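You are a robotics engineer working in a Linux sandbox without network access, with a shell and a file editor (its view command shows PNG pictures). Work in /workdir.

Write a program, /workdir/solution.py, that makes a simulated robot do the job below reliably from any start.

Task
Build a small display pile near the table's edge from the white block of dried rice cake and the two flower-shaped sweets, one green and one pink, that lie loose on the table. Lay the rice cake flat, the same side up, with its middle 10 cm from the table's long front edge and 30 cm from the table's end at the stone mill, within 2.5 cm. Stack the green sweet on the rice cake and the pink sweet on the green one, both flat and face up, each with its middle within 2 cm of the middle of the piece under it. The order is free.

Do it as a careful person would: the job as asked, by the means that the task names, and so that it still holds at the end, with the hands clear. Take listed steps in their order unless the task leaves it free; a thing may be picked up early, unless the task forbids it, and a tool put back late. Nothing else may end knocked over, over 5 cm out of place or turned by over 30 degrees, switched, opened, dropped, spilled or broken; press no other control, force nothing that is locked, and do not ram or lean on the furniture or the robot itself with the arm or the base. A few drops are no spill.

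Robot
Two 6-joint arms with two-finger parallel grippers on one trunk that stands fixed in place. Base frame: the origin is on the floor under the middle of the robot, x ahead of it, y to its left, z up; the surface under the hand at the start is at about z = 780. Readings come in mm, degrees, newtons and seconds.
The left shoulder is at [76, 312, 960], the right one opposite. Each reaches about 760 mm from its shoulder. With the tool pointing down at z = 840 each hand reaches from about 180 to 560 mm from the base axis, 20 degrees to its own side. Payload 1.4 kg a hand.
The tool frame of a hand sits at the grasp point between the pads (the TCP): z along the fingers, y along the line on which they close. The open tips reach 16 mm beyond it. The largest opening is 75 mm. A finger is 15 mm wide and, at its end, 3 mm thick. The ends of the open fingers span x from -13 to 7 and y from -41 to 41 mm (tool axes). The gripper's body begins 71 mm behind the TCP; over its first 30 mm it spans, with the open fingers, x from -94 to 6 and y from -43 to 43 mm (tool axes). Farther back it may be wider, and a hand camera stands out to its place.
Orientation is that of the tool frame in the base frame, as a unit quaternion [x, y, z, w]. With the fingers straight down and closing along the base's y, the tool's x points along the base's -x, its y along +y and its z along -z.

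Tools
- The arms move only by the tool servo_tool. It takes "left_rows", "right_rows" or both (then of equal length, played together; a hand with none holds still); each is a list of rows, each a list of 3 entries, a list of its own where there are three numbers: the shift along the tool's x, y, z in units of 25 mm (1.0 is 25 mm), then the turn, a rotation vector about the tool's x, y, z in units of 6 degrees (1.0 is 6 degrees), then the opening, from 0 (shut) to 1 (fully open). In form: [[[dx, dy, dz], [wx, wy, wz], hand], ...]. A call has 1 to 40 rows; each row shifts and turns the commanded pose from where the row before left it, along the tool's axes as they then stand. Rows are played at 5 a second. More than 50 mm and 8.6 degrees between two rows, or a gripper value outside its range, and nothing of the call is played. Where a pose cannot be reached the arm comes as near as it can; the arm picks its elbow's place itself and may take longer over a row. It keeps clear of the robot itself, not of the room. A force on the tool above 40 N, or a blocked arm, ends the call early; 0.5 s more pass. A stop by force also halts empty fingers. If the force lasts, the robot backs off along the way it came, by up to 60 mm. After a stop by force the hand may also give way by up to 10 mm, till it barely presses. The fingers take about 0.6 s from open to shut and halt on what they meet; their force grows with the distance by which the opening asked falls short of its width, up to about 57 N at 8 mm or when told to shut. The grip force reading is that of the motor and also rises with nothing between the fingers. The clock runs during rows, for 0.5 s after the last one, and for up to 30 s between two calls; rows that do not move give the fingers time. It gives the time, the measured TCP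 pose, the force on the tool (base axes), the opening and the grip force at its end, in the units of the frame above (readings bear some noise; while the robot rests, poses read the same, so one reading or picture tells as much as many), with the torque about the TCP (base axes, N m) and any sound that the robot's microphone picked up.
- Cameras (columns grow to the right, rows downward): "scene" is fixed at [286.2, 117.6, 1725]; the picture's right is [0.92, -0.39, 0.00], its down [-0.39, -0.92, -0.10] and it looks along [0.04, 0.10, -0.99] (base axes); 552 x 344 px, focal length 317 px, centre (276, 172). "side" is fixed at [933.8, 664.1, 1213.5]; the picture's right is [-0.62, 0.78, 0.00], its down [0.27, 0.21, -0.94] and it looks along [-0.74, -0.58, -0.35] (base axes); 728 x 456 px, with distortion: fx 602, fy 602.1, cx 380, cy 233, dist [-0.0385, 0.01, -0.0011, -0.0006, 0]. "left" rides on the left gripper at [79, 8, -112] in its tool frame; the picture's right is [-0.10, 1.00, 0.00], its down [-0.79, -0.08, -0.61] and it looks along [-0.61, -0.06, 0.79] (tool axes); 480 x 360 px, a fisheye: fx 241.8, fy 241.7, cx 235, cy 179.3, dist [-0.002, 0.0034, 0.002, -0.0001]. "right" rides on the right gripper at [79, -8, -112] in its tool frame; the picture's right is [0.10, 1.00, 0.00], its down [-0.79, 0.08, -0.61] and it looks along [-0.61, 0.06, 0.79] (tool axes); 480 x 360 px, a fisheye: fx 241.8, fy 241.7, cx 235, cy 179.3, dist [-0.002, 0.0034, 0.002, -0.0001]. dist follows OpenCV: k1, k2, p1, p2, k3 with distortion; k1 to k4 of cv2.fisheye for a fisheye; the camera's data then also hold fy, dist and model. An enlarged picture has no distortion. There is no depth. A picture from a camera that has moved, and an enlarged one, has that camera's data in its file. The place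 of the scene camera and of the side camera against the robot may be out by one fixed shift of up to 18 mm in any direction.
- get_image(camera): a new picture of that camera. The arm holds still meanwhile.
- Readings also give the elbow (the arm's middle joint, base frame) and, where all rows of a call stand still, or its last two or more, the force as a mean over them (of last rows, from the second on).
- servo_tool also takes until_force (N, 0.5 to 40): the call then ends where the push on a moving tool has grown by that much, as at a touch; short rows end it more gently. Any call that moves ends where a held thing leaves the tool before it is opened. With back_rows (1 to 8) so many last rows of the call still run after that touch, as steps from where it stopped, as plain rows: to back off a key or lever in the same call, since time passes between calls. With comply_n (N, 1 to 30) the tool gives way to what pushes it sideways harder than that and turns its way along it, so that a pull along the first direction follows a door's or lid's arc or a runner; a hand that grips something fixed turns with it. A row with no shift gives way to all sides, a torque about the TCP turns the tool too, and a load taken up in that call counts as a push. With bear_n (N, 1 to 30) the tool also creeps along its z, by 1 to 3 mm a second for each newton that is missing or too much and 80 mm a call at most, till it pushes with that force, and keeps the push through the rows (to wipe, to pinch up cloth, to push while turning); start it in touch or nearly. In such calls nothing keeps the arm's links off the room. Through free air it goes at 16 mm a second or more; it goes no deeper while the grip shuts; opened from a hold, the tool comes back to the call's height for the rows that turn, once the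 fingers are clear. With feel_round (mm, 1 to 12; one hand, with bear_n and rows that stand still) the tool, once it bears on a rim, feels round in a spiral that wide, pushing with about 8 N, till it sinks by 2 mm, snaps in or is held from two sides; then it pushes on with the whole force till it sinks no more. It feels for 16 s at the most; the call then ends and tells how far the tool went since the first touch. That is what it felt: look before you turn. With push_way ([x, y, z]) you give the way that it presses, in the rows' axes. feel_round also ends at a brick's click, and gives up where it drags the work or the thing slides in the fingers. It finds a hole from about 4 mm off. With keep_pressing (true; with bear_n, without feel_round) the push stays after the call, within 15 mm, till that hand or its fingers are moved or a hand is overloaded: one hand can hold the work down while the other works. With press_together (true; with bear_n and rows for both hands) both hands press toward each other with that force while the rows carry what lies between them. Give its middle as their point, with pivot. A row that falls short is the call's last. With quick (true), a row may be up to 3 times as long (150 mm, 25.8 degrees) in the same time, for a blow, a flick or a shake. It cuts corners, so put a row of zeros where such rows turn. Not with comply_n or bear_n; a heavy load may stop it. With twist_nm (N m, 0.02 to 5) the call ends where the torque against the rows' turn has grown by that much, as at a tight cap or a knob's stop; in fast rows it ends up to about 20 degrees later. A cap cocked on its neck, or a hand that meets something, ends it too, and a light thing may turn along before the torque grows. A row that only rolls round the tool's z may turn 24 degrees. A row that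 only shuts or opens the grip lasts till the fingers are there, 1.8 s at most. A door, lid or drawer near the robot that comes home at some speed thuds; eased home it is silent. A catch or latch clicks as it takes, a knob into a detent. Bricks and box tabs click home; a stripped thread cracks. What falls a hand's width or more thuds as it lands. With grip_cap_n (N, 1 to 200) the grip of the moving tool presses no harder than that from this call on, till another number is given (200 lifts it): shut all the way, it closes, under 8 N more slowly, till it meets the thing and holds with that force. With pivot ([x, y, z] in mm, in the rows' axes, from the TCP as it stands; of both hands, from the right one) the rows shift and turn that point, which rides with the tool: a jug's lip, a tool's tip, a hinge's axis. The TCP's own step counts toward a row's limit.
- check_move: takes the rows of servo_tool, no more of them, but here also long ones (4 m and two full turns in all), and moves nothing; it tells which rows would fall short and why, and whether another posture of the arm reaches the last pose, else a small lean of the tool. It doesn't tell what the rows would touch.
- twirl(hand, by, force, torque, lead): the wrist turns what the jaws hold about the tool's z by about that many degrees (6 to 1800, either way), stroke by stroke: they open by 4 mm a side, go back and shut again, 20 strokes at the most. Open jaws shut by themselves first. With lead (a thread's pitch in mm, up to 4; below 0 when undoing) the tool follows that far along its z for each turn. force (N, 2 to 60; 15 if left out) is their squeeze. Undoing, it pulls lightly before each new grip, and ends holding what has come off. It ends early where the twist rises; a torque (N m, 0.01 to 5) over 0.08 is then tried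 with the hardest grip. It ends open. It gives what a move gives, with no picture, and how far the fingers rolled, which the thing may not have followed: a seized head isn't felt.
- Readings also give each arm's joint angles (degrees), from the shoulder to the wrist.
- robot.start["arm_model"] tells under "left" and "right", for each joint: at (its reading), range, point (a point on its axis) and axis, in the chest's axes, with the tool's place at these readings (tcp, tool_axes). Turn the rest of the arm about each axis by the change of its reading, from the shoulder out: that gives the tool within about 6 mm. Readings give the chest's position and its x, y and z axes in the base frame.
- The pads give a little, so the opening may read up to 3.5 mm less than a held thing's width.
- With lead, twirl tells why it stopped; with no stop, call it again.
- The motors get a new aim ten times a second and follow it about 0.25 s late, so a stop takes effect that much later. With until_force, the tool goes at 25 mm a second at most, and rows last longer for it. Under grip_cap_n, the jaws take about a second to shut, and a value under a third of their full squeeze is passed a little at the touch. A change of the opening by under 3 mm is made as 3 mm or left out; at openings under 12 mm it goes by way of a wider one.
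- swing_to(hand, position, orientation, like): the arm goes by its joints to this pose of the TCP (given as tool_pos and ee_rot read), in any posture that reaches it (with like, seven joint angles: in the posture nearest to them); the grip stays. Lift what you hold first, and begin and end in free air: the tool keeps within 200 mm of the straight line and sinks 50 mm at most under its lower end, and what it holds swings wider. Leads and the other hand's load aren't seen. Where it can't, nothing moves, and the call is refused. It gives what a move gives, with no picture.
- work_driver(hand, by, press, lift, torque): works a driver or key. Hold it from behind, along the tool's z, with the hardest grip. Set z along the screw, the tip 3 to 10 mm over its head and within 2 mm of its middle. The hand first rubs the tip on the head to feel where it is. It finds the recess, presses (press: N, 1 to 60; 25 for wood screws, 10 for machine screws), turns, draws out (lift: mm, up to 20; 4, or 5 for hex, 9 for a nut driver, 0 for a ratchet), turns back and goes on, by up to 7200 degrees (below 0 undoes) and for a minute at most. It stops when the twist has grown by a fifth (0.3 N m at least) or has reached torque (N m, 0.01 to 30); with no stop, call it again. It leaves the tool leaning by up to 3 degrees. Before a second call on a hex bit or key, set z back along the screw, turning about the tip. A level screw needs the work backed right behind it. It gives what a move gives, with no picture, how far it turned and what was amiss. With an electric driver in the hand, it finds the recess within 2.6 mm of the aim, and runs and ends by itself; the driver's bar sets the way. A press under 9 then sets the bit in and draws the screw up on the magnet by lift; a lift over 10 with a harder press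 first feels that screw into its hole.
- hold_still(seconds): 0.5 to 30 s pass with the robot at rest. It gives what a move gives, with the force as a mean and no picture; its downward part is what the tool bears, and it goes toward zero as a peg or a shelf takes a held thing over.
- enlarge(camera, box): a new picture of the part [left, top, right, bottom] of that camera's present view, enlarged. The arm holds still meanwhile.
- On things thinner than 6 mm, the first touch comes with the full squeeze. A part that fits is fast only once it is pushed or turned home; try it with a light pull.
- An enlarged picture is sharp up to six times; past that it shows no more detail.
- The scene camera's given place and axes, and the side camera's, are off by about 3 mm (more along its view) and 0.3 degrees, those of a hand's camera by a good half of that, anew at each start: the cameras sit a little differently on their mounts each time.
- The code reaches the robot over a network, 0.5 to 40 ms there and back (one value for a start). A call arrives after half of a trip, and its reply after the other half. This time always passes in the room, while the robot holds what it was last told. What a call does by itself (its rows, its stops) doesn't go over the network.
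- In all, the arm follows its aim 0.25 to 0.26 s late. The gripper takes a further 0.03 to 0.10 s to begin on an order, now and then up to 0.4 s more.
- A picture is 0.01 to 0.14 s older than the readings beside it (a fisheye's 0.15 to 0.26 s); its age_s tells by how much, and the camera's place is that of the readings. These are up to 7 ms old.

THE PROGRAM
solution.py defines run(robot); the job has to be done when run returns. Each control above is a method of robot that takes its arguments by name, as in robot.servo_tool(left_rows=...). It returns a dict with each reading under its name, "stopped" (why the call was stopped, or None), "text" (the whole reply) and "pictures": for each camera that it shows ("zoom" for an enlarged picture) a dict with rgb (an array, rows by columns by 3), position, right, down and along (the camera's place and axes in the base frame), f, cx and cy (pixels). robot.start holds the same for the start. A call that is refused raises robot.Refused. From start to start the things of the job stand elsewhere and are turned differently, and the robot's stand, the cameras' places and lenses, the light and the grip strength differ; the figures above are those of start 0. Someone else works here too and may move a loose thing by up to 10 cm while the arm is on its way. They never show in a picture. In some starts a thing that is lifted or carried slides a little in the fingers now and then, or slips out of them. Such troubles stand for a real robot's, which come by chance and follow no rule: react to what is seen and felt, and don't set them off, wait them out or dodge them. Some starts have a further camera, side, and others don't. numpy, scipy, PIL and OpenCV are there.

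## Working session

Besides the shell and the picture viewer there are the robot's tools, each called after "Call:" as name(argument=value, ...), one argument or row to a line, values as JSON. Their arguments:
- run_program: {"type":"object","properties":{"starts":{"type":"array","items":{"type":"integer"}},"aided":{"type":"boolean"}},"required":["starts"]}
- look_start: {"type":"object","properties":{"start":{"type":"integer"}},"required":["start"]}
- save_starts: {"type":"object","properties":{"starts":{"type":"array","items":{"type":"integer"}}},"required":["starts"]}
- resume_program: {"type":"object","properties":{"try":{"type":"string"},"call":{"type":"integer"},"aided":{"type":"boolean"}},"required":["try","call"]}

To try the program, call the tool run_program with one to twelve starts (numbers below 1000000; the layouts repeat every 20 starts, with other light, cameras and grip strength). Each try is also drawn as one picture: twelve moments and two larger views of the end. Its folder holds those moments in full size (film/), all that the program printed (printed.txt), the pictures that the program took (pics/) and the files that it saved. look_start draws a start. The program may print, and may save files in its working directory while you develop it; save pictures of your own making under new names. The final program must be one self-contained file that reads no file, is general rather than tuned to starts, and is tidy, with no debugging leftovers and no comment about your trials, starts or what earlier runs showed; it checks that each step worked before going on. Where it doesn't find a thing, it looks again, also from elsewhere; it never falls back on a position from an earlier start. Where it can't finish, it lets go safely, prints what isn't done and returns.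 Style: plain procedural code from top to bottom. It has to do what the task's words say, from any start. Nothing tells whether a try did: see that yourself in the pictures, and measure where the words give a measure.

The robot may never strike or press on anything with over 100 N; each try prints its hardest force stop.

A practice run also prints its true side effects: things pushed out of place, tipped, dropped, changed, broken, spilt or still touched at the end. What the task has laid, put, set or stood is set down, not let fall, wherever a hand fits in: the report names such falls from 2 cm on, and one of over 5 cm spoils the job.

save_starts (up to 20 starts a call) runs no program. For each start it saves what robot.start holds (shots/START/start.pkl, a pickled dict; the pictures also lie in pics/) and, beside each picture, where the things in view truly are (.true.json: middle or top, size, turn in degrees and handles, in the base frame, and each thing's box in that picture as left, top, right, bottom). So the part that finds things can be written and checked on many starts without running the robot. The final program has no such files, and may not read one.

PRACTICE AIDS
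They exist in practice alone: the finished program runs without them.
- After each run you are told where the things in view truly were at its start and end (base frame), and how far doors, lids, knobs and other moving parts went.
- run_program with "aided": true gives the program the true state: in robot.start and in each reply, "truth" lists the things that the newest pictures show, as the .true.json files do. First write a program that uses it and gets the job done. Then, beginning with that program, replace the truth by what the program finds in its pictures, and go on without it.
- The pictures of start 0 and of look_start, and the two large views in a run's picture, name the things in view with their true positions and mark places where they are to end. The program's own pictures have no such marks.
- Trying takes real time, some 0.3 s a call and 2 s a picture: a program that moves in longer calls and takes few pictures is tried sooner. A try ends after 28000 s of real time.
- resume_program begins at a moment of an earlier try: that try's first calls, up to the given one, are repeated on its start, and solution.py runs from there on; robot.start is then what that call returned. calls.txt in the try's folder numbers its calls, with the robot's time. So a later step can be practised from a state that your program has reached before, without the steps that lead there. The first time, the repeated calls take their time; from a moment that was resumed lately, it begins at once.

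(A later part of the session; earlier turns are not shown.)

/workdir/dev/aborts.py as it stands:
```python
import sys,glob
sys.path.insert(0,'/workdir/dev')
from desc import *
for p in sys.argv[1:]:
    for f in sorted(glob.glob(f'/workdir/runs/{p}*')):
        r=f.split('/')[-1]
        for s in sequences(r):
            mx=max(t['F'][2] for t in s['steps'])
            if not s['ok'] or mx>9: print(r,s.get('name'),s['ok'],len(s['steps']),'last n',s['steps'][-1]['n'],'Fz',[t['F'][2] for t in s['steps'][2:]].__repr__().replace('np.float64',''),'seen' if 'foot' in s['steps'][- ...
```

```bash
cd /workdir && cp dev/main.py solution.py && wc -l solution.py && awk 'length>120' solution.py | wc -l && sed -n 1,330p solution.py
```

```text
991 solution.py
0
"""Pile a rice cake, a green sweet and a pink sweet near the table's front edge.

The scene camera maps the table and the pieces. A hand's camera then guides each grasp and each
setting down, since the arm's readings are only good to some centimetres. After every move the
table is mapped anew, and the next step follows from what is seen. Units: mm and degrees.

A piece is a dict with its name, its axes and its foot. Its z axis points out of the flat side that
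is seen, and its foot is the middle of the other side. A sweet's face is known by its yellow dot.
"""
import itertools

import cv2
import numpy as np
from numpy.linalg import norm
from scipy.optimize import least_squares
from scipy.spatial.transform import Rotation

TABLE_Z = 780.0
FROM_FRONT, FROM_END = 100.0, 300.0
WORK_MIDDLE, WORK_RADIUS = np.array([400.0, 40.0, TABLE_Z]), 380.0
UP = np.array([0.0, 0.0, 1.0])

HEIGHT = {"cake": 15.0, "green": 12.0, "pink": 12.0}
BEVEL = {"cake": 2.0, "green": 1.3, "pink": 1.3}
SYMMETRY = {"cake": 180, "green": 72, "pink": 72}
GRASP_STEP = {"cake": 90, "green": 36, "pink": 36}
COLOUR = {"cake": (0.1, 0.24), "green": (0.0, 0.58), "pink": (0.33, 0.2)}  # log(R/G), log(G/B)
DOT_COLOUR = np.array([0.21, 0.84])
WOOD_GLOW = np.float32([0.25, 0.2, 0.0])  # what the table's light adds to the tint of an upright side
SHADE_BELOW = 1.06  # the brightness in the tint under which colours become unsure
CAKE_HALF = np.array([30.0, 20.0])
PETAL_AT, PETAL_RADIUS, DOT_RADIUS = 9.3, 7.2, 3.5
FIXED = 0.3  # the freedom left to a fit where a tilt or a height is known

SIDE = {"left": 1, "right": -1}
PINCH = np.array([-0.5, 0.0, 11.0])  # where the pads meet a flat piece, in the tool frame
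TIP = np.array([7.0, 0.0, 16.0])  # the lowest corner of a leaning finger
TIP_GAP = 2.7  # between that corner and what a piece lies on
RELEASE_GAP = 3.5  # between a sweet and its seat, which keeps the fingertips off the piece below
CAMERA_TILT = 33.0  # between the fingers and the hand camera's sight of the pinch point
FULL_OPENING = 75.0
SLAB_X, SLAB_Z = 170.0, 862.0  # the front edge of the slab that carries the arms, with some room to spare
TILTS = (-38, -25, -15, -5, 5, 15, 22, 30, 38, 45)
GRIP_N = {"cake": (3.5, 4.5, 5.5), "green": (5.0,), "pink": (5.0,)}  # the cake dents easily
WORDS = {"cake": "the rice cake", "green": "the green sweet", "pink": "the pink sweet"}


# Geometry

def turn(vector):
    return Rotation.from_rotvec(vector, degrees=True).as_matrix()


def turn_of(matrix):
    return Rotation.from_matrix(matrix).as_rotvec(degrees=True)


def unit(angles):
    a = np.radians(angles)
    return np.stack([np.cos(a), np.sin(a), 0 * a], -1)


def heading(vector):
    return np.degrees(np.arctan2(vector[1], vector[0]))


def wrapped(angle, period=360.0):
    return (angle + period / 2) % period - period / 2


def on_level(eye, rays, z):
    return eye + rays * (z - eye[2]) / rays[..., 2:]


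def pointing(yaw, tilt):
    """Tool axes with the fingers down, their tips leaning by tilt toward the heading yaw."""
    return turn(UP * yaw) @ turn([0, -tilt, 0]) @ np.diag([-1.0, 1.0, -1.0])


def drawn_back(point, yaw, tilt, height):
    """The place at a height above a point from which fingers of this heading and tilt point at it."""
    return point + (UP - unit(yaw) * np.tan(np.radians(tilt))) * height


def plan_grid(centre, half, step, z):
    """A square of points on a level plane; rows run along x, columns along y."""
    ticks = np.arange(-half, half + step / 2, step)
    x, y = np.meshgrid(centre[0] + ticks, centre[1] + ticks, indexing="ij")
    return np.dstack([x, y, np.full_like(x, z)])


def top_of(piece):
    return piece["foot"] + piece["axes"][:, 2] * HEIGHT[piece["name"]]


def is_raised(piece):
    return piece["foot"][2] > TABLE_Z + 8


def is_tipped(piece):
    return piece["axes"][2, 2] < np.cos(np.radians(18))


def lies_right(piece):
    return piece["name"] == "cake" or piece["dotted"] and not is_tipped(piece)


def apart(point, other):
    return norm((point - other)[:2])


def distance_to(piece, points):
    """How far points lie outside a piece's rim, seen from above."""
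    if piece["name"] == "cake":
        return norm(np.maximum(np.abs((points - piece["foot"]) @ piece["axes"])[..., :2] - CAKE_HALF, 0), axis=-1)
    return np.maximum(norm((points - piece["foot"])[..., :2], axis=-1) - PETAL_AT - PETAL_RADIUS, 0)


# Pictures

def make_view(picture):
    view = dict(picture)
    u, _, v = np.linalg.svd(np.array([picture["right"], picture["down"], picture["along"]], float).T)
    view["axes"] = u @ v
    view["position"] = np.array(picture["position"], float)
    log = np.log(cv2.GaussianBlur(picture["rgb"].astype(np.float32), (0, 0), 0.8) + 10)
    view["tint"] = np.dstack([log[..., 0] - log[..., 1], log[..., 1] - log[..., 2], 0.25 * log.mean(2)])
    return view


def project(view, points):
    c = (points - view["position"]) @ view["axes"]
    r = np.hypot(c[..., 0], c[..., 1]) + 1e-9
    k = view.get("dist", np.zeros(4))
    if view.get("model") == "fisheye":
        a = np.arctan2(r, c[..., 2])
        a = a * (1 + k[0] * a**2 + k[1] * a**4 + k[2] * a**6 + k[3] * a**8)
    else:
        a = np.minimum(r / np.maximum(c[..., 2], 1e-3), 2.0)
        a = a * (1 + k[0] * a**2 + k[1] * a**4)
    return c[..., :2] * (a / r)[..., None] * [view["f"], view.get("fy", view["f"])] + [view["cx"], view["cy"]]


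def sample(image, pixels):
    grid = (pixels - 0.5).astype(np.float32).reshape(-1, pixels.shape[-2], 2)
    out = cv2.remap(image, grid, None, cv2.INTER_LINEAR, borderMode=cv2.BORDER_REPLICATE)
    return out.reshape(pixels.shape[:-1] + image.shape[2:])


def in_picture(view, pixels):
    return np.all((pixels > 2) & (pixels < np.array(view["rgb"].shape[1::-1]) - 2), -1)


def whole_view(rig, camera):
    return make_view(rig["robot"].get_image(camera=camera)["pictures"][camera])


def enlarged_view(rig, camera, centre, radius):
    """A new picture of what lies within a radius of a point."""
    lens = dict(rig["lenses"][camera])
    if camera in SIDE:
        pinch, axes = tool_pose(rig, camera)
        lens["position"], lens["axes"] = pinch + axes @ lens["position"], axes @ lens["axes"]
    size = np.array(lens["rgb"].shape[1::-1])
    half = np.clip(lens["f"] * np.arctan2(radius, norm(centre - lens["position"])), 32, size.min() / 2)
    middle = np.clip(project(lens, centre), half, size - half)
    box = [int(edge) for edge in np.r_[middle - half, middle + half]]
    return make_view(rig["robot"].enlarge(camera=camera, box=box)["pictures"]["zoom"])


# Finding the pieces

def outline(name):
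    """Points and outward normals round a piece, in its own frame."""
    if name == "cake":
        points, normals = [], []
        for side in range(4):
            out, half = CAKE_HALF[side % 2], CAKE_HALF[1 - side % 2] - BEVEL[name]
            along = np.linspace(-half, half, 37)[:, None]
            points.append(unit(90.0 * side) * out + unit(90.0 * side + 90) * along)
            normals.append(unit(90.0 * side) + 0 * along)
        return np.vstack(points), np.vstack(normals)
    petals = np.repeat(np.arange(5) * 72.0, 17)
    normals = unit(petals + np.tile(np.linspace(-72, 72, 17), 5))
    return unit(petals) * PETAL_AT + normals * PETAL_RADIUS, normals


def edges(name, eye):
    """Points and directions of the edges of a piece that show from a point given in its frame."""
    points, normals = outline(name)
    sight = eye - points
    facing = np.degrees(np.arctan2(np.sum(normals * sight, 1), sight[:, 2]))
    slope = np.radians(np.where(facing < 0, -facing, np.minimum(45, 4 * facing)))[:, None]
    top = points + UP * HEIGHT[name] + BEVEL[name] * (normals * (np.cos(slope) - 1) + UP * (np.sin(slope) - 1))
    bottom = points + 0.3 * BEVEL[name] * (UP - normals)
    # The cake's flanks tell its distance best, so they get more points than its near and far edges.
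    kept = (np.abs(facing) < 27) | (np.arange(len(points)) % 2 == 0) | (name != "cake")
    rims = [(top[kept], normals[kept]), (bottom[kept & (facing > 8)], normals[kept & (facing > 8)])]
    if name != "cake":
        ring = unit(np.arange(0, 360, 24.0))
        rims.append((ring * DOT_RADIUS + UP * (HEIGHT[name] + 0.5), ring))
    return np.vstack([rim[0] for rim in rims]), np.cross(UP, np.vstack([rim[1] for rim in rims]))


def candidates(view, name, foot, reach, step, count):
    """Likely poses of a piece within reach of a place, from its outline and colour in a plan view."""
    grid = plan_grid(foot, reach + 45, step, foot[2] + HEIGHT[name])
    pixels = project(view, grid)
    blur = max(0.3, 0.5 * step * view["f"] / norm(foot - view["position"]))
    plan = sample(cv2.GaussianBlur(view["tint"], (0, 0), blur), pixels)
    gx, gy = np.gradient(plan, step, axis=(0, 1))
    xx, yy, xy = (gx * gx).sum(2), (gy * gy).sum(2), (gx * gy).sum(2)
    weight = in_picture(view, pixels) / (xx + yy + 0.025**2)
    fields = [cv2.GaussianBlur((f * weight).astype(np.float32), (0, 0), 0.8 / step) for f in (xx - yy, 2 * xy)]
    half = int(50 / step)
    eye = view["position"] - foot
    best, best_yaw = np.full(grid.shape[:2], -1.0), np.zeros(grid.shape[:2])
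    for yaw in np.arange(0, SYMMETRY[name], 6.0):
        spin = turn(UP * yaw)
        points, directions = edges(name, eye @ spin)
        points, d = on_level(eye, points @ spin.T - eye, HEIGHT[name]), directions @ spin.T
        cells = np.clip(np.round(points[:, :2] / step).astype(int), -half, half) + half
        score = 0
        for field, w in zip(fields, (d[:, 1]**2 - d[:, 0]**2, -2 * d[:, 0] * d[:, 1])):
            kernel = np.zeros((2 * half + 1, 2 * half + 1), np.float32)
            np.add.at(kernel, tuple(cells.T), w / len(w))
            score = score + cv2.filter2D(field, -1, kernel, borderType=cv2.BORDER_CONSTANT)
        best_yaw[score > best] = yaw
        best = np.maximum(best, score)
    best -= norm(cv2.GaussianBlur(plan, (0, 0), 4 / step)[..., :2] - COLOUR[name], axis=2)
    best[(norm(grid[..., :2] - foot[:2], axis=2) > reach) | ~in_picture(view, pixels)] = -9
    found = []
    for _ in range(count):
        cell = np.unravel_index(best.argmax(), best.shape)
        found.append({"name": name, "foot": grid[cell] - UP * HEIGHT[name], "axes": turn(UP * best_yaw[cell]),
                      "likeness": best[cell]})
        best[norm(grid - grid[cell], axis=2) < max(4, reach / 12)] = -9
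    return found


def edge_shifts(view, tint, pixels, normals, span, scale):
    """How far along its normal the nearest strong edge lies from each pixel, and the trust in it."""
    offsets = np.linspace(-1.5 * span, 1.5 * span, 31)
    lines = pixels[:, None] + offsets[:, None] * normals[:, None]
    changes = [norm(sample(tint, lines + 0.7 * way[:, None]) - sample(tint, lines - 0.7 * way[:, None]), axis=2)
               for way in (normals, normals[:, ::-1] * [1, -1])]
    strength = np.maximum(changes[0] - changes[1], 0)
    peak = (strength * np.exp(-0.5 * (offsets / span)**2)).argmax(1)
    near = strength**2 * (np.abs(offsets - offsets[peak, None]) <= max(1.0, 0.3 * scale)) + 1e-12
    contrast = strength[np.arange(len(peak)), peak]
    trust = contrast**2 / (contrast**2 + 0.02**2) * in_picture(view, pixels)
    return (near * offsets).sum(1) / near.sum(1), trust


def fit_piece(view, guess, lean, rise):
    """Pull a piece onto the edges in a picture; lean and rise say how far it may tilt and change height."""
    name, foot, axes = guess["name"], guess["foot"], guess["axes"]
    scale = view["f"] / norm(foot - view["position"])
    tint = cv2.GaussianBlur(view["tint"], (0, 0), max(0.3, 0.15 * scale))
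    prior = np.diag([0.02, 0.02, 1 / rise, 1 / lean, 1 / lean, 0.05])**2
    for width in (3.0, 2.5, 2.0, 1.5, 1.2, 1.0, 0.8, 0.6, 0.6):
        points, directions = edges(name, (view["position"] - foot) @ axes)
        arms = points @ axes.T
        pixels = project(view, foot + arms)
        along = project(view, foot + arms + 0.1 * directions @ axes.T) - pixels
        normals = along[:, ::-1] * [1, -1] / norm(along, axis=1, keepdims=True)
        span = max(1.2, width * scale)
        shifts, trust = edge_shifts(view, tint, pixels, normals, span, scale)
        moves = list(np.eye(3)) + [np.radians(np.cross(axis, arms)) for axis in np.eye(3)]
        slopes = 10 * np.stack([((project(view, foot + arms + 0.1 * m) - pixels) * normals).sum(1) for m in moves], 1)
        back = np.r_[0, 0, guess["foot"][2] - foot[2], np.degrees(np.cross(axes[:, 2], guess["axes"][:, 2]))[:2], 0]
        step = np.zeros(6)
        for sharpness in (0.8, 0.8, 0.5, 0.5):
            weights = trust / (1 + ((shifts - slopes @ step) / (span * sharpness))**2)**2 / (1 + 0.5 * width * scale)**2
            step = np.linalg.solve(slopes.T @ (slopes * weights[:, None]) + prior,
                                   slopes.T @ (weights * shifts) + prior @ back)
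        foot, axes = foot + step[:3], turn(step[3:]) @ axes
    support = np.mean(trust * np.exp(-0.5 * ((shifts - slopes @ step) / max(0.6, 0.35 * scale))**2))
    face = outline(name)[0] * (0.9 if name == "cake" else 0.65)
    colour, middle = (np.median(sample(view["tint"], project(view, foot + (ring + UP * HEIGHT[name]) @ axes.T)), 0)
                      for ring in (face, face / 6))
    dot = DOT_COLOUR - COLOUR[name]
    return {"name": name, "foot": foot, "axes": axes, "support": support, "shade": max(0, SHADE_BELOW - colour[2]),
            "off_colour": norm(colour[:2] - COLOUR[name]), "dotted": (middle - colour)[:2] @ dot > 0.22 * dot @ dot}


def best_fit(fits):
    return max(fits, key=lambda fit: fit["support"], default=None)


def find_in(view, name, foot, reach, up=UP, lean=4.0, rise=15.0):
    """The piece within reach of a place in a picture, facing about the way up, or None."""
    slant = Rotation.align_vectors(up, UP)[0].as_matrix()
    view = dict(view, position=foot + (view["position"] - foot) @ slant, axes=slant.T @ view["axes"],
                tint=view["tint"] - WOOD_GLOW * np.float32(1 - up[2]))
    levels = (0, -12, 12) if rise > 12 and reach > 20 else (0,)
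    fits = [fit_piece(view, guess, lean, rise)
            for level in levels for guess in candidates(view, name, foot + UP * level, reach, 0.7, 4)]
    return best_fit(dict(fit, foot=foot + slant @ (fit["foot"] - foot), axes=slant @ fit["axes"])
                    for fit in fits if fit["support"] > 0.5 and fit["off_colour"] < 0.33 + min(0.12, fit["shade"]))


def look_for(rig, camera, name, foot, reach, up=UP, lean=4.0):
    """The piece within reach of a place, from a new enlarged picture, or None."""
    view = enlarged_view(rig, camera, foot + up * HEIGHT[name] / 2, reach + (42 if name == "cake" else 26))
    return find_in(view, name, foot, reach, up, *((FIXED, FIXED) if camera == "scene" else (lean,)))


def merit(view, piece):
    """How surely a fit is the piece: by its edges, its colour and the bare table round it."""
    wood, seen = wood_at(view, piece["foot"] + unit(np.arange(0, 360, 10.0)) * 42)
    return piece["support"] - piece["off_colour"] - 0.5 * max(0, np.mean(seen & ~wood) - 0.25)


def search(rig, camera, view, name):
    """Look closely at the likely places in a whole picture, till one of them clearly shows the piece."""
    places = [guess["foot"] for guess in candidates(view, name, WORK_MIDDLE, WORK_RADIUS, 1.5, 6)]
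    if name in rig["expected"]:
        ray = rig["expected"][name] + UP * HEIGHT[name] - view["position"]
        places.insert(0, on_level(view["position"], ray, TABLE_Z + HEIGHT[name]) - UP * HEIGHT[name])
    found = []
    for place in places:
        piece = look_for(rig, camera, name, place, 25)
        if piece and merit(view, piece) > 0.35 and lies_right(piece):
            found.append(piece)
            if merit(view, piece) > 0.52:
                break
    return max(found, key=lambda piece: merit(view, piece), default=None)
```

```bash
cd /workdir && sed -n 330,680p solution.py
```

```text
def laid_on_table(piece):
    return dict(piece, foot=np.r_[piece["foot"][:2], TABLE_Z], axes=turn(UP * heading(piece["axes"][:, 0])))


def search_by_hand(rig, name):
    """Look for a piece from above with each hand's camera."""
    for hand, x, tilt in (("right", 330, 0), ("left", 330, 0), ("right", 440, 15), ("left", 440, 15)):
        place = np.array([x, SIDE[hand] * 130, TABLE_Z + 170])
        move(rig, hand, place, pointing(-SIDE[hand] * 15, tilt), FULL_OPENING)
        piece = search(rig, hand, whole_view(rig, hand), name)
        park(rig, hand)
        if piece:
            return laid_on_table(piece)
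    return None


def fits_at_any_slant(view, name, place):
    """The poses that fit a sweet near a place in a hand's picture, however it lies."""
    middle = top_of(candidates(view, name, place + UP * 8, 55, 0.7, 1)[0]) - UP * 3
    sight = (view["position"] - middle) / norm(view["position"] - middle)
    ups = [UP] + [turn(unit(way) * slope) @ UP for slope in (38, 65, 90) for way in range(0, 360, 30)]
    fits = [find_in(view, name, middle - up * 6, 22, up, 8.0) for up in ups if up @ sight > 0.35]
    return [fit for fit in fits if fit and fit["support"] > 0.58 and fit["axes"][:, 2] @ sight > 0.35]


def inspect(rig, name, place):
    """Look at a sweet from one side after another, till it is clear how it lies. Gives the best fit, or None."""
    fits = []
    for hand in sorted(SIDE, key=lambda hand: -SIDE[hand] * place[1]):
        for swing in (0, -55, 55):
            yaw = azimuth(rig, hand, place) + swing
            pose = drawn_back(place, yaw, 25, 90), pointing(yaw, 22)
            if joint_margin(rig, hand, *pose) > 3:
                move(rig, hand, *pose, FULL_OPENING)
                fits += fits_at_any_slant(enlarged_view(rig, hand, place + UP * 20, 80), name, place)
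            if fits and best_fit(fits)["support"] > 0.7:
                park(rig, hand)
                return best_fit(fits)
        park(rig, hand)
    return best_fit(fits)


def on_pile(rig, view, sweet, cake):
    """A sweet from the scene camera, put at its level on the pile if it shows over the cake."""
    name = sweet["name"]
    level = HEIGHT["cake"] + HEIGHT["green"] * (name == "pink" and "green" in rig["seated"])
    top = on_level(view["position"], top_of(sweet) - view["position"], TABLE_Z + level + HEIGHT[name])
    return dict(sweet, foot=top - UP * HEIGHT[name]) if distance_to(cake, top) < 6 else sweet


def check_sweets(rig, view, pieces, goal):
    """Inspect a sweet that the scene camera leaves in doubt, as after a fall, and mend the map."""
    cake = pieces["cake"]
    for name, other in (("pink", "green"), ("green", "pink")):
        sweet = pieces.get(name)
        if not sweet:
            hints = [hint["foot"] for hint in candidates(view, name, WORK_MIDDLE, WORK_RADIUS, 1.5, 4)
                     if hint["likeness"] > 0.1 and -FROM_FRONT < hint["foot"][0] - goal[0] < 170
                     and not (other in pieces and apart(hint["foot"], pieces[other]["foot"]) < 12)]
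            hints += [plan["ended_at"] for plan in rig["failed"][name][-1:]]
            sweet = hints and inspect(rig, name, hints[0])
            if sweet and lies_right(sweet):
                sweet = laid_on_table(sweet)
                mapped = look_for(rig, "scene", name, sweet["foot"], 35)
                sweet = on_pile(rig, view, dict(mapped, dotted=True), cake) if mapped else sweet
        elif name not in rig["seated"] and (sweet["support"] < 0.75 or distance_to(cake, sweet["foot"]) < 20):
            seen = inspect(rig, name, sweet["foot"])
            sweet = seen if seen and not lies_right(seen) else sweet
        if sweet:
            pieces[name] = sweet
            if is_raised(sweet) or not lies_right(sweet):
                return


def survey(rig):
    """A picture from the scene camera and the pieces in it."""
    view = whole_view(rig, "scene")
    cake = search(rig, "scene", view, "cake") or search_by_hand(rig, "cake")
    if not cake:
        return view, {}
    pieces = {"cake": cake}
    for name in ("pink", "green"):
        sweet = search(rig, "scene", view, name)
        if sweet:
            pieces[name] = on_pile(rig, view, sweet, cake)
            if name == "pink" and name in rig["seated"] and is_raised(pieces[name]):
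                break
    return view, pieces


# Measuring the table

def wood_at(view, points):
    """Which of the points show bare wood, and which are in the picture at all."""
    warmth = view["rgb"][..., 0].astype(np.float32) - view["rgb"][..., 2]
    pixels = project(view, points)
    seen = in_picture(view, pixels)
    return seen & (sample(warmth, pixels) > 0.45 * np.percentile(warmth, 90)), seen


def table_edge(view, axis, farthest):
    """Points on the straight border where the table begins along x (axis 0) or along y (axis 1)."""
    grid = plan_grid([400, -150], 500, 2.0, TABLE_Z)
    wood, seen = wood_at(view, grid)
    labels = cv2.connectedComponents(wood.astype(np.uint8), connectivity=4)[1]
    table = labels == np.bincount(labels[wood], minlength=1).argmax()
    if axis:
        grid, table, seen = grid.swapaxes(0, 1), table.T, seen.T
    first, lanes = table.argmax(0), np.arange(len(grid))
    points = grid[first, lanes] - np.eye(3)[axis]
    points = points[(first > 5) & seen[first - 5, lanes] & (points[:, 0] < farthest)]
    best = points[:0]
    for slope in np.arange(-0.25, 0.25, 0.005) if len(points) else ():
        offsets = points[:, axis] - slope * points[:, 1 - axis]
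        close = np.abs(offsets[:, None] - offsets) < 2.0
        best = max(best, points[close[close.sum(1).argmax()]], key=len)
    return best if len(best) >= 40 else None


def end_by_hand(rig, inward, along, front, pieces):
    """Where the table ends along its front edge, from the right hand's camera.

    The front edge and the pieces, whose places are mapped, tell where that camera truly is.
    """
    ends, weights = [], []
    for x, y, yaw in ((70, -200, 10), (50, -150, 0), (60, -250, 20), (90, -220, 0)):
        move(rig, "right", np.array([front + x, y, TABLE_Z + 190]), pointing(yaw, 0), 0, rest=6)
        view = whole_view(rig, "right")
        eye = view["position"]
        front_points, end_points = table_edge(view, 0, front + 80), table_edge(view, 1, front + 220)
        pairs = [(look_for(rig, "right", name, piece["foot"], 60), piece) for name, piece in pieces.items()]
        pairs = [(top_of(seen), top_of(mapped)) for seen, mapped in pairs if seen]
        if front_points is None or end_points is None or not pairs:
            continue

        def misses(p):
            def place(points, z):
                return on_level(eye + p[:3], (points - eye) @ turn(p[3:6]).T, z)
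            return np.concatenate([p[:6] / [20, 20, 8, 5, 5, 5],
                                   (place(front_points, TABLE_Z) @ inward - front) * 2 / len(front_points)**0.5,
                                   (place(end_points, TABLE_Z) @ along - p[6]) * 2 / len(end_points)**0.5]
                                  + [place(seen, mapped[2]) - mapped for seen, mapped in pairs])

        fit = least_squares(misses, np.r_[np.zeros(6), end_points[:, 1].mean()])
        if fit.cost < 15:
            ends.append(fit.x[6])
            weights.append(1 / np.linalg.inv(fit.jac.T @ fit.jac)[6, 6])
    park(rig, "right")
    return np.average(ends, weights=weights) if ends else None


def find_goal(rig, view, pieces):
    """The place for the cake's middle in the scene camera's map, or None. The surer it is, the more leeway."""
    front_points = table_edge(view, 0, 650)
    if front_points is None:
        return None
    inward = unit(-np.degrees(np.arctan(np.polyfit(front_points[:, 1], front_points[:, 0], 1)[0])))
    along = np.cross(UP, inward)
    front = np.mean(front_points @ inward)
    end_points = table_edge(view, 1, front + 340)
    if end_points is not None and np.std(end_points @ along) < 2:
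        end, rig["leeway"] = np.mean(end_points @ along), 10
    else:
        end, rig["leeway"] = end_by_hand(rig, inward, along, front, pieces), 6
    return None if end is None else inward * (front + FROM_FRONT) + along * (end + FROM_END) + UP * TABLE_Z


# Moving the arms

def tool_pose(rig, hand):
    """The pinch point and the tool's axes, as read."""
    axes = Rotation.from_quat(rig["read"][hand + "_ee_rot"]).as_matrix()
    return np.array(rig["read"][hand + "_tool_pos"]) + axes @ PINCH, axes


def rows_between(start, end, opening, stride, swing_step):
    """Rows that lead straight from one pose (pinch point, axes) to another."""
    shift = (end[0] - end[1] @ PINCH) - (start[0] - start[1] @ PINCH)
    swing = turn_of(start[1].T @ end[1])
    count = int(min(33, max(norm(shift) / stride, norm(swing) / swing_step))) + 1
    return [[(shift @ start[1] @ turn(swing * i / count) / count / 25).tolist(), (swing / count / 6).tolist(),
             float(opening / FULL_OPENING)] for i in range(count)]


def move(rig, hand, pinch, axes, opening=None, stride=35.0, rest=1, **options):
    """Go straight to a pose. The way is taken from the readings, so a repeat makes up for the arm's lag."""
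    if opening is not None:
        rig["opening"][hand] = opening
    rows = rows_between(tool_pose(rig, hand), (pinch, axes), rig["opening"][hand], stride, 7.0)
    rows += [[[0, 0, 0], [0, 0, 0], rows[-1][2]]] * rest
    rig["read"] = rig["robot"].servo_tool(**{hand + "_rows": rows}, **options)
    return not rig["read"]["stopped"] and norm(tool_pose(rig, hand)[0] - pinch) < 30


def set_fingers(rig, hand, opening, **options):
    move(rig, hand, *tool_pose(rig, hand), opening, rest=5, **options)


def rise_to(rig, hand, z):
    """Go straight up till the pinch point is at a height."""
    for _ in range(3):
        pinch, axes = tool_pose(rig, hand)
        if pinch[2] > z - 4:
            break
        if not move(rig, hand, pinch + UP * (z - pinch[2]), axes, stride=20.0):
            return False
    return True


def park(rig, hand):
    """Take an empty hand up and out of the scene camera's view."""
    rise_to(rig, hand, TABLE_Z + 65)
    pinch, axes = tool_pose(rig, hand)
    if pinch[2] < TABLE_Z + 130:
        outward, tilt = azimuth(rig, hand, pinch), np.degrees(np.arccos(-axes[2, 2]))
        move(rig, hand, drawn_back(pinch, outward, tilt, 85), pointing(outward, tilt))
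    place = np.array([280.0, SIDE[hand] * 520.0, TABLE_Z + 210])
    move(rig, hand, place, pointing(SIDE[hand] * 45, 0), FULL_OPENING, stride=45.0, grip_cap_n=GRIP_N["cake"][0])


# Choosing a hand and a grasp

def azimuth(rig, hand, point):
    return heading(point - rig["robot"].start["arm_model"][hand]["point"][0])


def joint_margin(rig, hand, pinch, axes):
    """How far the joints stay from their stops and the elbow from stretched or folded; below 0 if out of reach."""
    start = rig["robot"].start
    model = {key: np.array(value, float) for key, value in start["arm_model"][hand].items()}
    target = pinch - axes @ PINCH - start["chest position"]
    angles = np.array([model["axis"][0, 2] * azimuth(rig, hand, pinch), 40, 0, 80, 50, 90, 0])
    for _ in range(12):
        spin, tool, joints = np.eye(3), np.zeros(3), []
        for point, axis, change in zip(model["point"], model["axis"], angles - model["at"]):
            point, axis = spin @ point + tool, spin @ axis
            joints.append((point, axis))
            swing = turn(axis * change)
            spin, tool = swing @ spin, swing @ (tool - point) + point
        tool = spin @ model["tcp"] + tool
        miss = np.r_[target - tool, turn_of(axes @ model["tool_axes"] @ spin.T)]
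        if norm(miss) < 2:
            margins = np.minimum(angles - model["range"][:, 0], model["range"][:, 1] - angles)
            return min(np.delete(margins, 2).min(), (angles[3] - 30) / 2, 158 - angles[3])
        points, ways = np.array(joints).swapaxes(0, 1)
        step = np.linalg.lstsq(np.hstack([np.radians(np.cross(ways, tool - points)), ways]).T, miss, rcond=None)[0]
        angles = angles + step / max(1, np.abs(step).max() / 25)
    return -1


def sight_cost(rig, hand, foot, yaw, tilt):
    """How far the slab under the arms stands between the hand's camera and a piece in its fingers."""
    eye = foot + UP * 10 + pointing(yaw, tilt) @ rig["lenses"][hand]["position"]
    if eye[0] > SLAB_X:
        return 0
    return max(0, SLAB_Z - np.interp(SLAB_X, [eye[0], foot[0] - 25], [eye[2], foot[2]])) / 3


def posture_cost(rig, hand, foot, yaw, tilt):
    """How awkward it is to work at a place with this hand, heading and tilt."""
    outward = azimuth(rig, hand, foot)
    spares = UP * 10, UP * 45 + unit(outward) * 18
    margin = min(joint_margin(rig, hand, foot + spare, pointing(yaw, tilt)) for spare in spares)
    if margin < 0:
        return np.inf
    return max(0, 14 - margin)**2 / 20 + ((yaw - outward) / 45)**2 + sight_cost(rig, hand, foot, yaw, tilt)


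def way_in(rig, plan, foot):
    """The two poses by which a hand comes to look at a piece."""
    outward, yaw, tilt = azimuth(rig, plan["hand"], foot), plan["yaw"], plan["tilt"]
    return [(drawn_back(foot, outward, tilt, 135), pointing(outward, tilt)),
            (drawn_back(foot, yaw, plan["approach"], 80), pointing(yaw, tilt))]


def clears_body(rig, plan, foot, target):
    """Whether the robot lets the arm work at both places, with some room to spare toward its body."""
    hand, tilt, spare = plan["hand"], plan["tilt"], np.array([-22.0, 0.0, 10.0])
    poses = [tool_pose(rig, hand), *way_in(rig, plan, foot), (foot + spare, pointing(plan["yaw"], tilt)),
             (target + spare, pointing(plan["place_yaw"], plan["place_tilt"]))]
    rows = [row for start, end in zip(poses, poses[1:]) for row in rows_between(start, end, FULL_OPENING, 300, 60)]
    return not any("fall short" in key for key in rig["robot"].check_move(**{hand + "_rows": rows}))


def grip_width(piece, axes):
    if piece["name"] != "cake":
        return 2 * (PETAL_AT + PETAL_RADIUS) - 2
    return 2 * CAKE_HALF[np.abs(axes[:, 1] @ piece["axes"][:, :2]).argmax()]


def opening_for(width):
    return min(FULL_OPENING, width + 22)


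def crowding_cost(view, piece, others, yaw):
    """How near the open fingers come to other things when they go down round a piece."""
    width = grip_width(piece, pointing(yaw, 0))
    sideways = np.array([width / 2 + 7, opening_for(width) / 2 + 4])
    points = np.array([piece["foot"] + unit(yaw) * x + unit(yaw + 90) * y
                       for x in (-8, 0, 8) for y in np.r_[sideways, -sideways]])
    beside = [other for other in others if top_of(other)[2] > piece["foot"][2] + 4]
    gap = min((distance_to(other, points).min() for other in beside), default=np.inf)
    return max(0, 12 - gap)**2 / 4 + 6 * np.mean(~wood_at(view, points)[0]) * (not is_raised(piece))


def holds(piece):
    """The ways to take a piece and lay it face up: the hand's heading, its tilt before and after, and a cost.

    The approach is the tilt of the hand's way down, which has to keep the piece's seen side in view.
    """
    up = piece["axes"][:, 2]
    if is_tipped(piece):
        yaws = heading(up) + np.array([0, 180])
    else:
        yaws = heading(piece["axes"][:, 0]) + np.arange(0, 360, GRASP_STEP[piece["name"]])
    if lies_right(piece):
        return [{"yaw": yaw, "tilt": tilt, "place_tilt": tilt, "approach": tilt, "cost": ((tilt - 15) / 8)**2}
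                for yaw in yaws for tilt in TILTS if tilt > 0]
    ways = []
    for yaw, tilt, place_tilt in itertools.product(yaws, TILTS, TILTS):
        slope = np.degrees(np.arctan2(-up @ unit(yaw), up[2]))
        left = abs(wrapped(slope + 180 * (not piece["dotted"]) + place_tilt - tilt))
        if tilt > -20 and -57 < tilt + CAMERA_TILT - slope < 84:
            ways.append({"yaw": yaw, "tilt": tilt, "place_tilt": place_tilt, "approach": max(tilt, slope - 50),
                         "cost": (max(0, left - 20) / 10)**2 + ((tilt - 15) / 15)**2 + ((place_tilt - 10) / 15)**2})
    return ways


def lift_for(piece, others, target):
    """How high a piece is lifted to pass over what lies in its way; a pile at the target is seen to later."""
    way = np.linspace(piece["foot"], target, 40)
    tops = [top_of(other)[2] for other in others
            if distance_to(other, way).min() < 55 and distance_to(other, target) > 0]
    bottom = TABLE_Z if is_tipped(piece) else piece["foot"][2]
    return max(tops + [bottom]) - bottom + 16 + apart(piece["foot"], target) / 35


def plan_carry(rig, view, piece, others, target):
    """The best hand, headings and tilts for taking a piece to a target, or None if no hand can."""
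    plans, foot = [], piece["foot"]
    nudge = piece["name"] == "cake" and apart(foot, target) < 45
    for hand in SIDE:
        here, there = azimuth(rig, hand, foot), azimuth(rig, hand, target)
        placings = {tilt: min((posture_cost(rig, hand, target, yaw, tilt) + abs(yaw) / 90, yaw)
                              for yaw in (there, there / 2, 0.0, there + 90)) for tilt in TILTS}
        for hold in holds(piece):
            yaw, tilt = here + wrapped(hold["yaw"] - here), hold["tilt"]
            place_cost, place_yaw = placings[hold["place_tilt"]]
            if abs(yaw - here) > 115 or place_cost == np.inf:
                continue
```

```bash
cd /workdir && sed -n 680,1000p solution.py
```

```text
                continue
            cost = hold["cost"] + place_cost + posture_cost(rig, hand, foot, yaw, tilt)
            cost += crowding_cost(view, piece, others, yaw)
            if piece["name"] == "cake" and grip_width(piece, pointing(yaw, 0)) < 50:
                cost += 8  # held by its ends it gives more, and so it bears a squeeze better
            cost += sum(1 + (tilt == old["tilt"]) + (abs(yaw - old["yaw"]) < 18)
                        for old in rig["failed"][piece["name"]] if old["hand"] == hand)
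            plans.append(dict(hold, cost=cost, hand=hand, yaw=yaw, place_yaw=yaw if nudge else place_yaw))
    for plan in sorted(plans, key=lambda plan: plan["cost"]):
        if plan["cost"] < np.inf and clears_body(rig, plan, foot, target):
            return dict(plan, lift=lift_for(piece, others, target))
    return None


def free_spot(view, pieces, goal):
    """Bare table between the arms, away from the pieces and from the goal."""
    spots = plan_grid([goal[0] + 15, 0], 180, 15.0, TABLE_Z).reshape(-1, 3)
    spots = spots[np.abs(spots[:, 0] - goal[0] - 15) < 65]
    ring = np.vstack([unit(np.arange(0, 360, 30.0)) * radius for radius in (20, 45)])
    room = np.min([distance_to(piece, spots) for piece in pieces.values()] + [norm(spots - goal, axis=1) - 50], axis=0)
    cost = (norm(spots[:, :2] - [370, 0], axis=1) + 8 * np.maximum(0, 60 - room)
            + 300 * np.mean(~wood_at(view, spots[:, None] + ring)[0], axis=1))
    return spots[cost.argmin()]


# Picking up and setting down

def grasp_pose(piece, tilt, near):
    """The pinch point and tool axes that grasp a piece, turned as little as possible from the axes near."""
    up = piece["axes"][:, 2]
    if is_tipped(piece):
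        axes = max((pointing(heading(up) + yaw, tilt) for yaw in (0, 180)), key=lambda a: np.sum(a * near))
        return piece["foot"] + up * (HEIGHT[piece["name"]] / 2 + 2) + UP * 3, axes
    axes = max((piece["axes"] @ pointing(yaw, tilt) for yaw in range(0, 360, GRASP_STEP[piece["name"]])),
               key=lambda a: np.sum(a * near))
    return piece["foot"] + up * (TIP_GAP - up @ axes @ (TIP - PINCH)), axes


def reach_round(rig, plan, mapped, opening):
    """Bring the open fingers round a mapped piece. Gives the piece as the hand sees it, or None if that failed."""
    hand, name, tilt = plan["hand"], mapped["name"], plan["tilt"]
    for pinch, axes in way_in(rig, plan, mapped["foot"]):
        move(rig, hand, pinch, axes, opening, stride=40.0)
    piece = look_for(rig, hand, name, mapped["foot"], 55, mapped["axes"][:, 2])
    if not piece:
        return None
    # The arm's frame and the map disagree a little; a greater difference means that the piece was moved.
    last_drift, rig["drift"][hand] = rig["drift"][hand], piece["foot"] - mapped["foot"]
    if min(apart(rig["drift"][hand], last_drift), apart(piece["foot"], mapped["foot"])) > 35:
        return None
    pinch, axes = grasp_pose(piece, tilt, tool_pose(rig, hand)[1])
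    forces, lined_up = [], False
    for gap in (40, 16, 16, 16, 0, 0, 0, 0):
        if gap and lined_up:
            continue
        up = UP if is_tipped(piece) else piece["axes"][:, 2]
        aim = drawn_back(pinch + up * min(gap, 16), plan["yaw"], plan["approach"], max(gap - 16, 0))
        if not move(rig, hand, aim, axes, stride=12.0 if gap else 5.0):
            return None
        forces.append(rig["read"][hand + "_wrist_force"][2])
        foot = piece["foot"]
        if gap or tilt < 40 or is_tipped(piece):  # else the camera would see a flat piece almost edge on
            piece = look_for(rig, hand, name, foot, 14, piece["axes"][:, 2], 4.0 if gap > 16 else FIXED)
        if not piece or apart(piece["foot"], foot) > 10:
            return None
        pinch, axes = grasp_pose(piece, tilt, axes)
        miss = pointing(0, tilt) @ axes.T @ (tool_pose(rig, hand)[0] - pinch)  # ahead, aside and up
        lined_up = gap == 16 and abs(miss[1]) < 3
        touching = forces[-1] > min(3.0, max(forces[:2])) + 2.2
        if touching and miss[2] > 7:  # a fingertip has come down on the piece
            return None
        if np.all(np.abs(miss) < ([7, 8, 5] if touching else [3.5, 4.5, 1.7])):
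            break
    if touching:
        ease_off(rig, hand, up)
    return piece if np.all(np.abs(miss) < [7, 8, 9]) and miss[2] < 5 else None


def holding(rig, hand, width):
    return 0.7 * width < rig["read"][hand + "_gripper_width"] < width + 5


def held_piece(rig, hand, view, grip):
    """The piece in the fingers as a picture shows it; grip is that piece in the tool's frame and is updated."""
    pinch, axes = tool_pose(rig, hand)
    feet = [pinch + axes @ (grip["foot"] + [slide, 0, 0]) for slide in (0, -5, 5, -10, 10)]
    best = best_fit(fit_piece(view, dict(grip, foot=foot, axes=axes @ grip["axes"]), 8, 5) for foot in feet)
    if best["support"] > 0.5:
        grip.update(foot=(best["foot"] - pinch) @ axes, axes=axes.T @ best["axes"])
    return dict(best, foot=pinch + axes @ grip["foot"], axes=axes @ grip["axes"])


def lower(rig, hand, up, depth):
    """Go down in small steps by a depth, or till the held piece bears lightly on something. Tells if it does."""
    start, sunk, forces = tool_pose(rig, hand)[0], [0.0], []
    while sunk[-1] < depth - 0.5 and len(sunk) < depth + 7:
        pinch, axes = tool_pose(rig, hand)
        if not move(rig, hand, pinch - up * min(2.0, depth - sunk[-1] + 0.5), axes, rest=3):
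            break
        sunk.append((start - tool_pose(rig, hand)[0]) @ up)
        forces.append(rig["read"][hand + "_wrist_force"][2])
        stalled = len(sunk) > 4 and sunk[-1] - sunk[-4] < 1.3
        if forces[-1] > (2.5 if stalled else min(6.0, np.median(forces[:-2] or [2.0]) + 2.2)):
            return True
    return False


def ease_off(rig, hand, up):
    """Lift the hand by a hair, so that its fingertips don't drag on what is under them."""
    start = tool_pose(rig, hand)[0]
    for _ in range(5):
        pinch, axes = tool_pose(rig, hand)
        if (pinch - start) @ up > 1.2:
            break
        move(rig, hand, pinch + up * 2.5, axes, rest=2)


def bring_over(rig, plan, grip, width, seat, below):
    """Carry the held piece low over the table to just above a seat, found anew on the piece below if there is one.

    Gives the seat, the upward direction there and the gap that is left, or None if that failed.
    """
    hand = plan["hand"]
    pinch, axes = tool_pose(rig, hand)
    foot = pinch + axes @ grip["foot"]
    axes = turn(UP * wrapped(plan["place_yaw"] - plan["yaw"])) @ axes
    up, low = axes @ grip["axes"][:, 2], foot[2] + plan["lift"]
    stages = [np.r_[seat[:2], max(low, seat[2] + 22) if below else low]]
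    if below and apart(foot, seat) > 110:
        stages.insert(0, np.r_[(seat + (foot - seat) * 85 / apart(foot, seat))[:2], low])
    for stage in stages:
        aim = stage - axes @ grip["foot"]
        if not (rise_to(rig, hand, aim[2]) and holding(rig, hand, width) and move(rig, hand, aim, axes, stride=20.0)):
            return None
    for look, gap in enumerate((14, 7, 7, 7) if below else (18,)):
        if not holding(rig, hand, width):
            return None
        reach = 40 if below and look == 0 else 12
        view = enlarged_view(rig, hand, (seat + tool_pose(rig, hand)[0]) / 2, reach + 45)
        held = held_piece(rig, hand, view, grip)
        base = below and look < 2 and find_in(view, below, seat - up * HEIGHT[below], reach, up, FIXED if look else 4.0)
        if base and (look == 0 or norm(top_of(base) - seat) < 6):  # else the held piece has misled the fit
            seat = top_of(base)
        if look == 0:
            if below and not base:
                return None
            up = base["axes"][:, 2] if base else up
            axes = turn(np.degrees(np.cross(held["axes"][:, 2], up))) @ tool_pose(rig, hand)[1]
        elif look > 1 and norm(np.cross(held["foot"] - seat, up)) < 4:
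            break
        if not move(rig, hand, seat + up * gap - axes @ grip["foot"], axes, stride=8.0):
            return None
    pinch, axes = tool_pose(rig, hand)
    return seat, up, (pinch + axes @ grip["foot"] - seat) @ up


def well_seated(rig, hand, name, seat, up):
    """Lift the open hand off a piece and see whether that lies flat on its seat."""
    rise_to(rig, hand, seat[2] + 45)
    piece = look_for(rig, hand, name, seat, 14)
    return bool(piece) and apart(piece["foot"], seat) < 12 and abs((piece["foot"] - seat) @ up) < 7 and (
        piece["axes"][:, 2] @ up > np.cos(np.radians(8)))


def take_hold(rig, plan, mapped, width):
    """Shut the fingers gently on a mapped piece. Gives the piece as the hand saw it, or None if it isn't held."""
    piece = reach_round(rig, plan, mapped, opening_for(width))
    if not piece:
        return None
    for force in GRIP_N[piece["name"]]:  # friction may halt the fingers before the soft cake has given
        set_fingers(rig, plan["hand"], 0, grip_cap_n=force)
        if rig["read"][plan["hand"] + "_gripper_width"] < 0.89 * width:
            break
    if holding(rig, plan["hand"], width):
        return piece
    set_fingers(rig, plan["hand"], opening_for(width))
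    return None


def carry(rig, plan, mapped, target, below):
    """Take a piece to a mapped target and set it down there; where that fails, put it back. Tells if it worked."""
    hand, name = plan["hand"], mapped["name"]
    width = grip_width(mapped, pointing(plan["yaw"], 0))
    piece = take_hold(rig, plan, mapped, width)
    if not piece:
        return False
    pinch, axes = tool_pose(rig, hand)
    squeeze = np.diag([1, min(1, (rig["read"][hand + "_gripper_width"] + 1) / width), 1])
    grip = {"name": name, "foot": (piece["foot"] - pinch) @ axes * [1, 0, 1], "axes": squeeze @ axes.T @ piece["axes"]}
    over = bring_over(rig, plan, grip, width, target + rig["drift"][hand], below)
    if not holding(rig, hand, width):
        return False
    if over:
        seat, up, gap = over
        if lower(rig, hand, up, gap - RELEASE_GAP if below else gap + 25) and below:
            ease_off(rig, hand, up)
    else:
        rise_to(rig, hand, max(pinch[2] + 25, target[2] + 35))
        move(rig, hand, np.r_[pinch[:2], tool_pose(rig, hand)[0][2]], axes, stride=20.0)
        lower(rig, hand, UP, tool_pose(rig, hand)[0][2] - pinch[2] + 2)
    set_fingers(rig, hand, opening_for(width))
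    if over and (name == "cake" or below and well_seated(rig, hand, name, seat, up)):
        rig["seated"].add(name)
    return bool(over)


def turn_over(rig, plan, mapped, target):
    """Take a tipped sweet to a target, turn it toward face up and let it settle there. Tells if it was held."""
    hand, width = plan["hand"], grip_width(mapped, pointing(plan["yaw"], 0))
    if not take_hold(rig, plan, mapped, width):
        return False
    z = tool_pose(rig, hand)[0][2]
    rise_to(rig, hand, z + plan["lift"] + 8)
    for height in (plan["lift"] + 8, 22):
        move(rig, hand, np.r_[target[:2], z + height], pointing(plan["place_yaw"], plan["place_tilt"]), stride=20.0)
        if not holding(rig, hand, width):
            return False
    lower(rig, hand, UP, 55)
    ease_off(rig, hand, UP)
    set_fingers(rig, hand, opening_for(width))
    return True


# The job

def next_step(rig, pieces, goal):
    """The piece to move next, its target (None for any free spot) and the piece to set it on; None when all is done."""
    cake, green, pink = (pieces.get(name) for name in ("cake", "green", "pink"))
    for sweet in (pink, green):
        if sweet and not lies_right(sweet):
            return sweet["name"], None, None
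    stacked = [sweet for sweet in (pink, green) if sweet and is_raised(sweet)]
    tolerance = rig["leeway"] + 2 * min(rig["cake_moves"], 3) + 5 * bool(stacked)
    cake_placed = "cake" in rig["seated"] and apart(cake["foot"], goal) < tolerance
    if stacked:
        top = stacked[0]
        centred = apart(top["foot"], cake["foot"]) < 12 + 5 * (top is pink)
        sound = cake_placed and centred and top["name"] in rig["seated"]
        if top is pink:
            return None if sound and "green" in rig["seated"] else ("pink", None, None)
        if sound:
            return "pink", top_of(green), "green"
        return ("green", top_of(cake), "cake") if cake_placed else ("green", None, None)
    if cake_placed:
        return "green", top_of(cake), "cake"
    for sweet in (pink, green):
        if sweet and apart(sweet["foot"], goal) < 75:
            return sweet["name"], None, None
    return "cake", goal, None


def take_step(rig, view, pieces, goal, name, target, below):
    """Move a piece to its target, by way of a free spot if no one hand reaches both places well."""
    piece, others = pieces[name], [other for key, other in pieces.items() if key != name]
    plan = None if target is None else plan_carry(rig, view, piece, others, target)
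    if not plan or plan["cost"] > 14:
        spot = free_spot(view, pieces, goal)
        relay = plan_carry(rig, view, piece, others, spot)
        if relay and (not plan or relay["cost"] < plan["cost"] - 6 and apart(spot, piece["foot"]) > 110):
            plan, target, below = relay, spot, None
    if not plan:
        return False
    rig["seated"].discard(name)
    if carry(rig, plan, piece, target, below) if lies_right(piece) else turn_over(rig, plan, piece, target):
        rig["cake_moves"] += target is goal
        rig["expected"][name] = target
    else:
        rig["failed"][name].append(dict(plan, ended_at=np.r_[tool_pose(rig, plan["hand"])[0][:2], TABLE_Z]))
    park(rig, plan["hand"])
    return True


def run(robot):
    rig = {"robot": robot, "read": robot.start, "seated": set(), "expected": {}, "cake_moves": 0, "leeway": 0,
           "opening": {hand: FULL_OPENING for hand in SIDE},
           "drift": {hand: np.zeros(3) for hand in SIDE}, "failed": {name: [] for name in HEIGHT},
           "lenses": {camera: make_view(robot.start["pictures"][camera]) for camera in ("scene", *SIDE)}}
    for hand in SIDE:
        pinch, axes = tool_pose(rig, hand)
        lens = rig["lenses"][hand]
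        lens["position"], lens["axes"] = (lens["position"] - pinch) @ axes, axes.T @ lens["axes"]
    for hand in SIDE:
        park(rig, hand)

    goal, setbacks = None, []
    for _ in range(24):
        if len(setbacks) == 3:
            break
        view, pieces = survey(rig)
        if pieces and goal is None:
            goal = find_goal(rig, view, pieces)
        if not pieces or goal is None:
            setbacks.append("the table's edges weren't found" if pieces else "the rice cake wasn't found")
            continue
        check_sweets(rig, view, pieces, goal)
        rig["expected"].update({name: piece["foot"] for name, piece in pieces.items()})
        step = next_step(rig, pieces, goal)
        if step is None:
            print("The pile is built.")
            return
        name = step[0]
        piece = pieces.get(name) or search_by_hand(rig, name)
        if not piece:
            setbacks.append(WORDS[name] + " wasn't found")
        elif take_step(rig, view, dict(pieces, **{name: piece}), goal, *step):
            setbacks.clear()
        else:
            setbacks.append("no hand reaches " + WORDS[name])
    print("The pile isn't finished:", setbacks[-1] if setbacks else "the pieces didn't stay where they were put")
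    for name in HEIGHT:
        if name not in rig["seated"]:
            print("Not set in its place:", WORDS[name])
```

```bash
cd /workdir && ls; python dev/score.py 039; python dev/aborts.py 039
```

```text
__pycache__
cakeseq
cakeset
dev
pics
runs
shots
solution.py
start0
summ.py
3009 EBH cake:l30!R! cake:l22 green:l30 pink:r15 None 
3010 cake:r15 green:r15 pink:r15!B! pink:l15 None {'stopped in row 4 (right hand): the held thing left'}
3011 cake:l15 green:r15 pink:r15 None 
3012 cake:l22 cake:l22 green:l30 pink:r15 None 
3013 EBH pink*:l15 cake:l22 green:r15 pink:r15 None 
3014 cake:r15 green:r22 pink:r15 None 
3015 cake:l15 green:r15 pink:r15 None 
3017 EBH cake:r15 green:r15 pink:r15!R! pink:l22 None 
3018 cake:l22 cake:l22 green:l22 pink:r15 None 
3019 EBH cake:l15 green:r15 pink:r15 None 
3031 cake:l15 green:r15 pink:r5 None 
3056 EBH cake:l30!R! cake:l30 green:l30 pink:r30 None 
039_start3009 cake False 3 last n 32 Fz [(0.6)] lost
039_start3017 pink False 3 last n 113 Fz [(1.9)] lost
039_start3056 cake False 3 last n 32 Fz [(0.9)] lost
```

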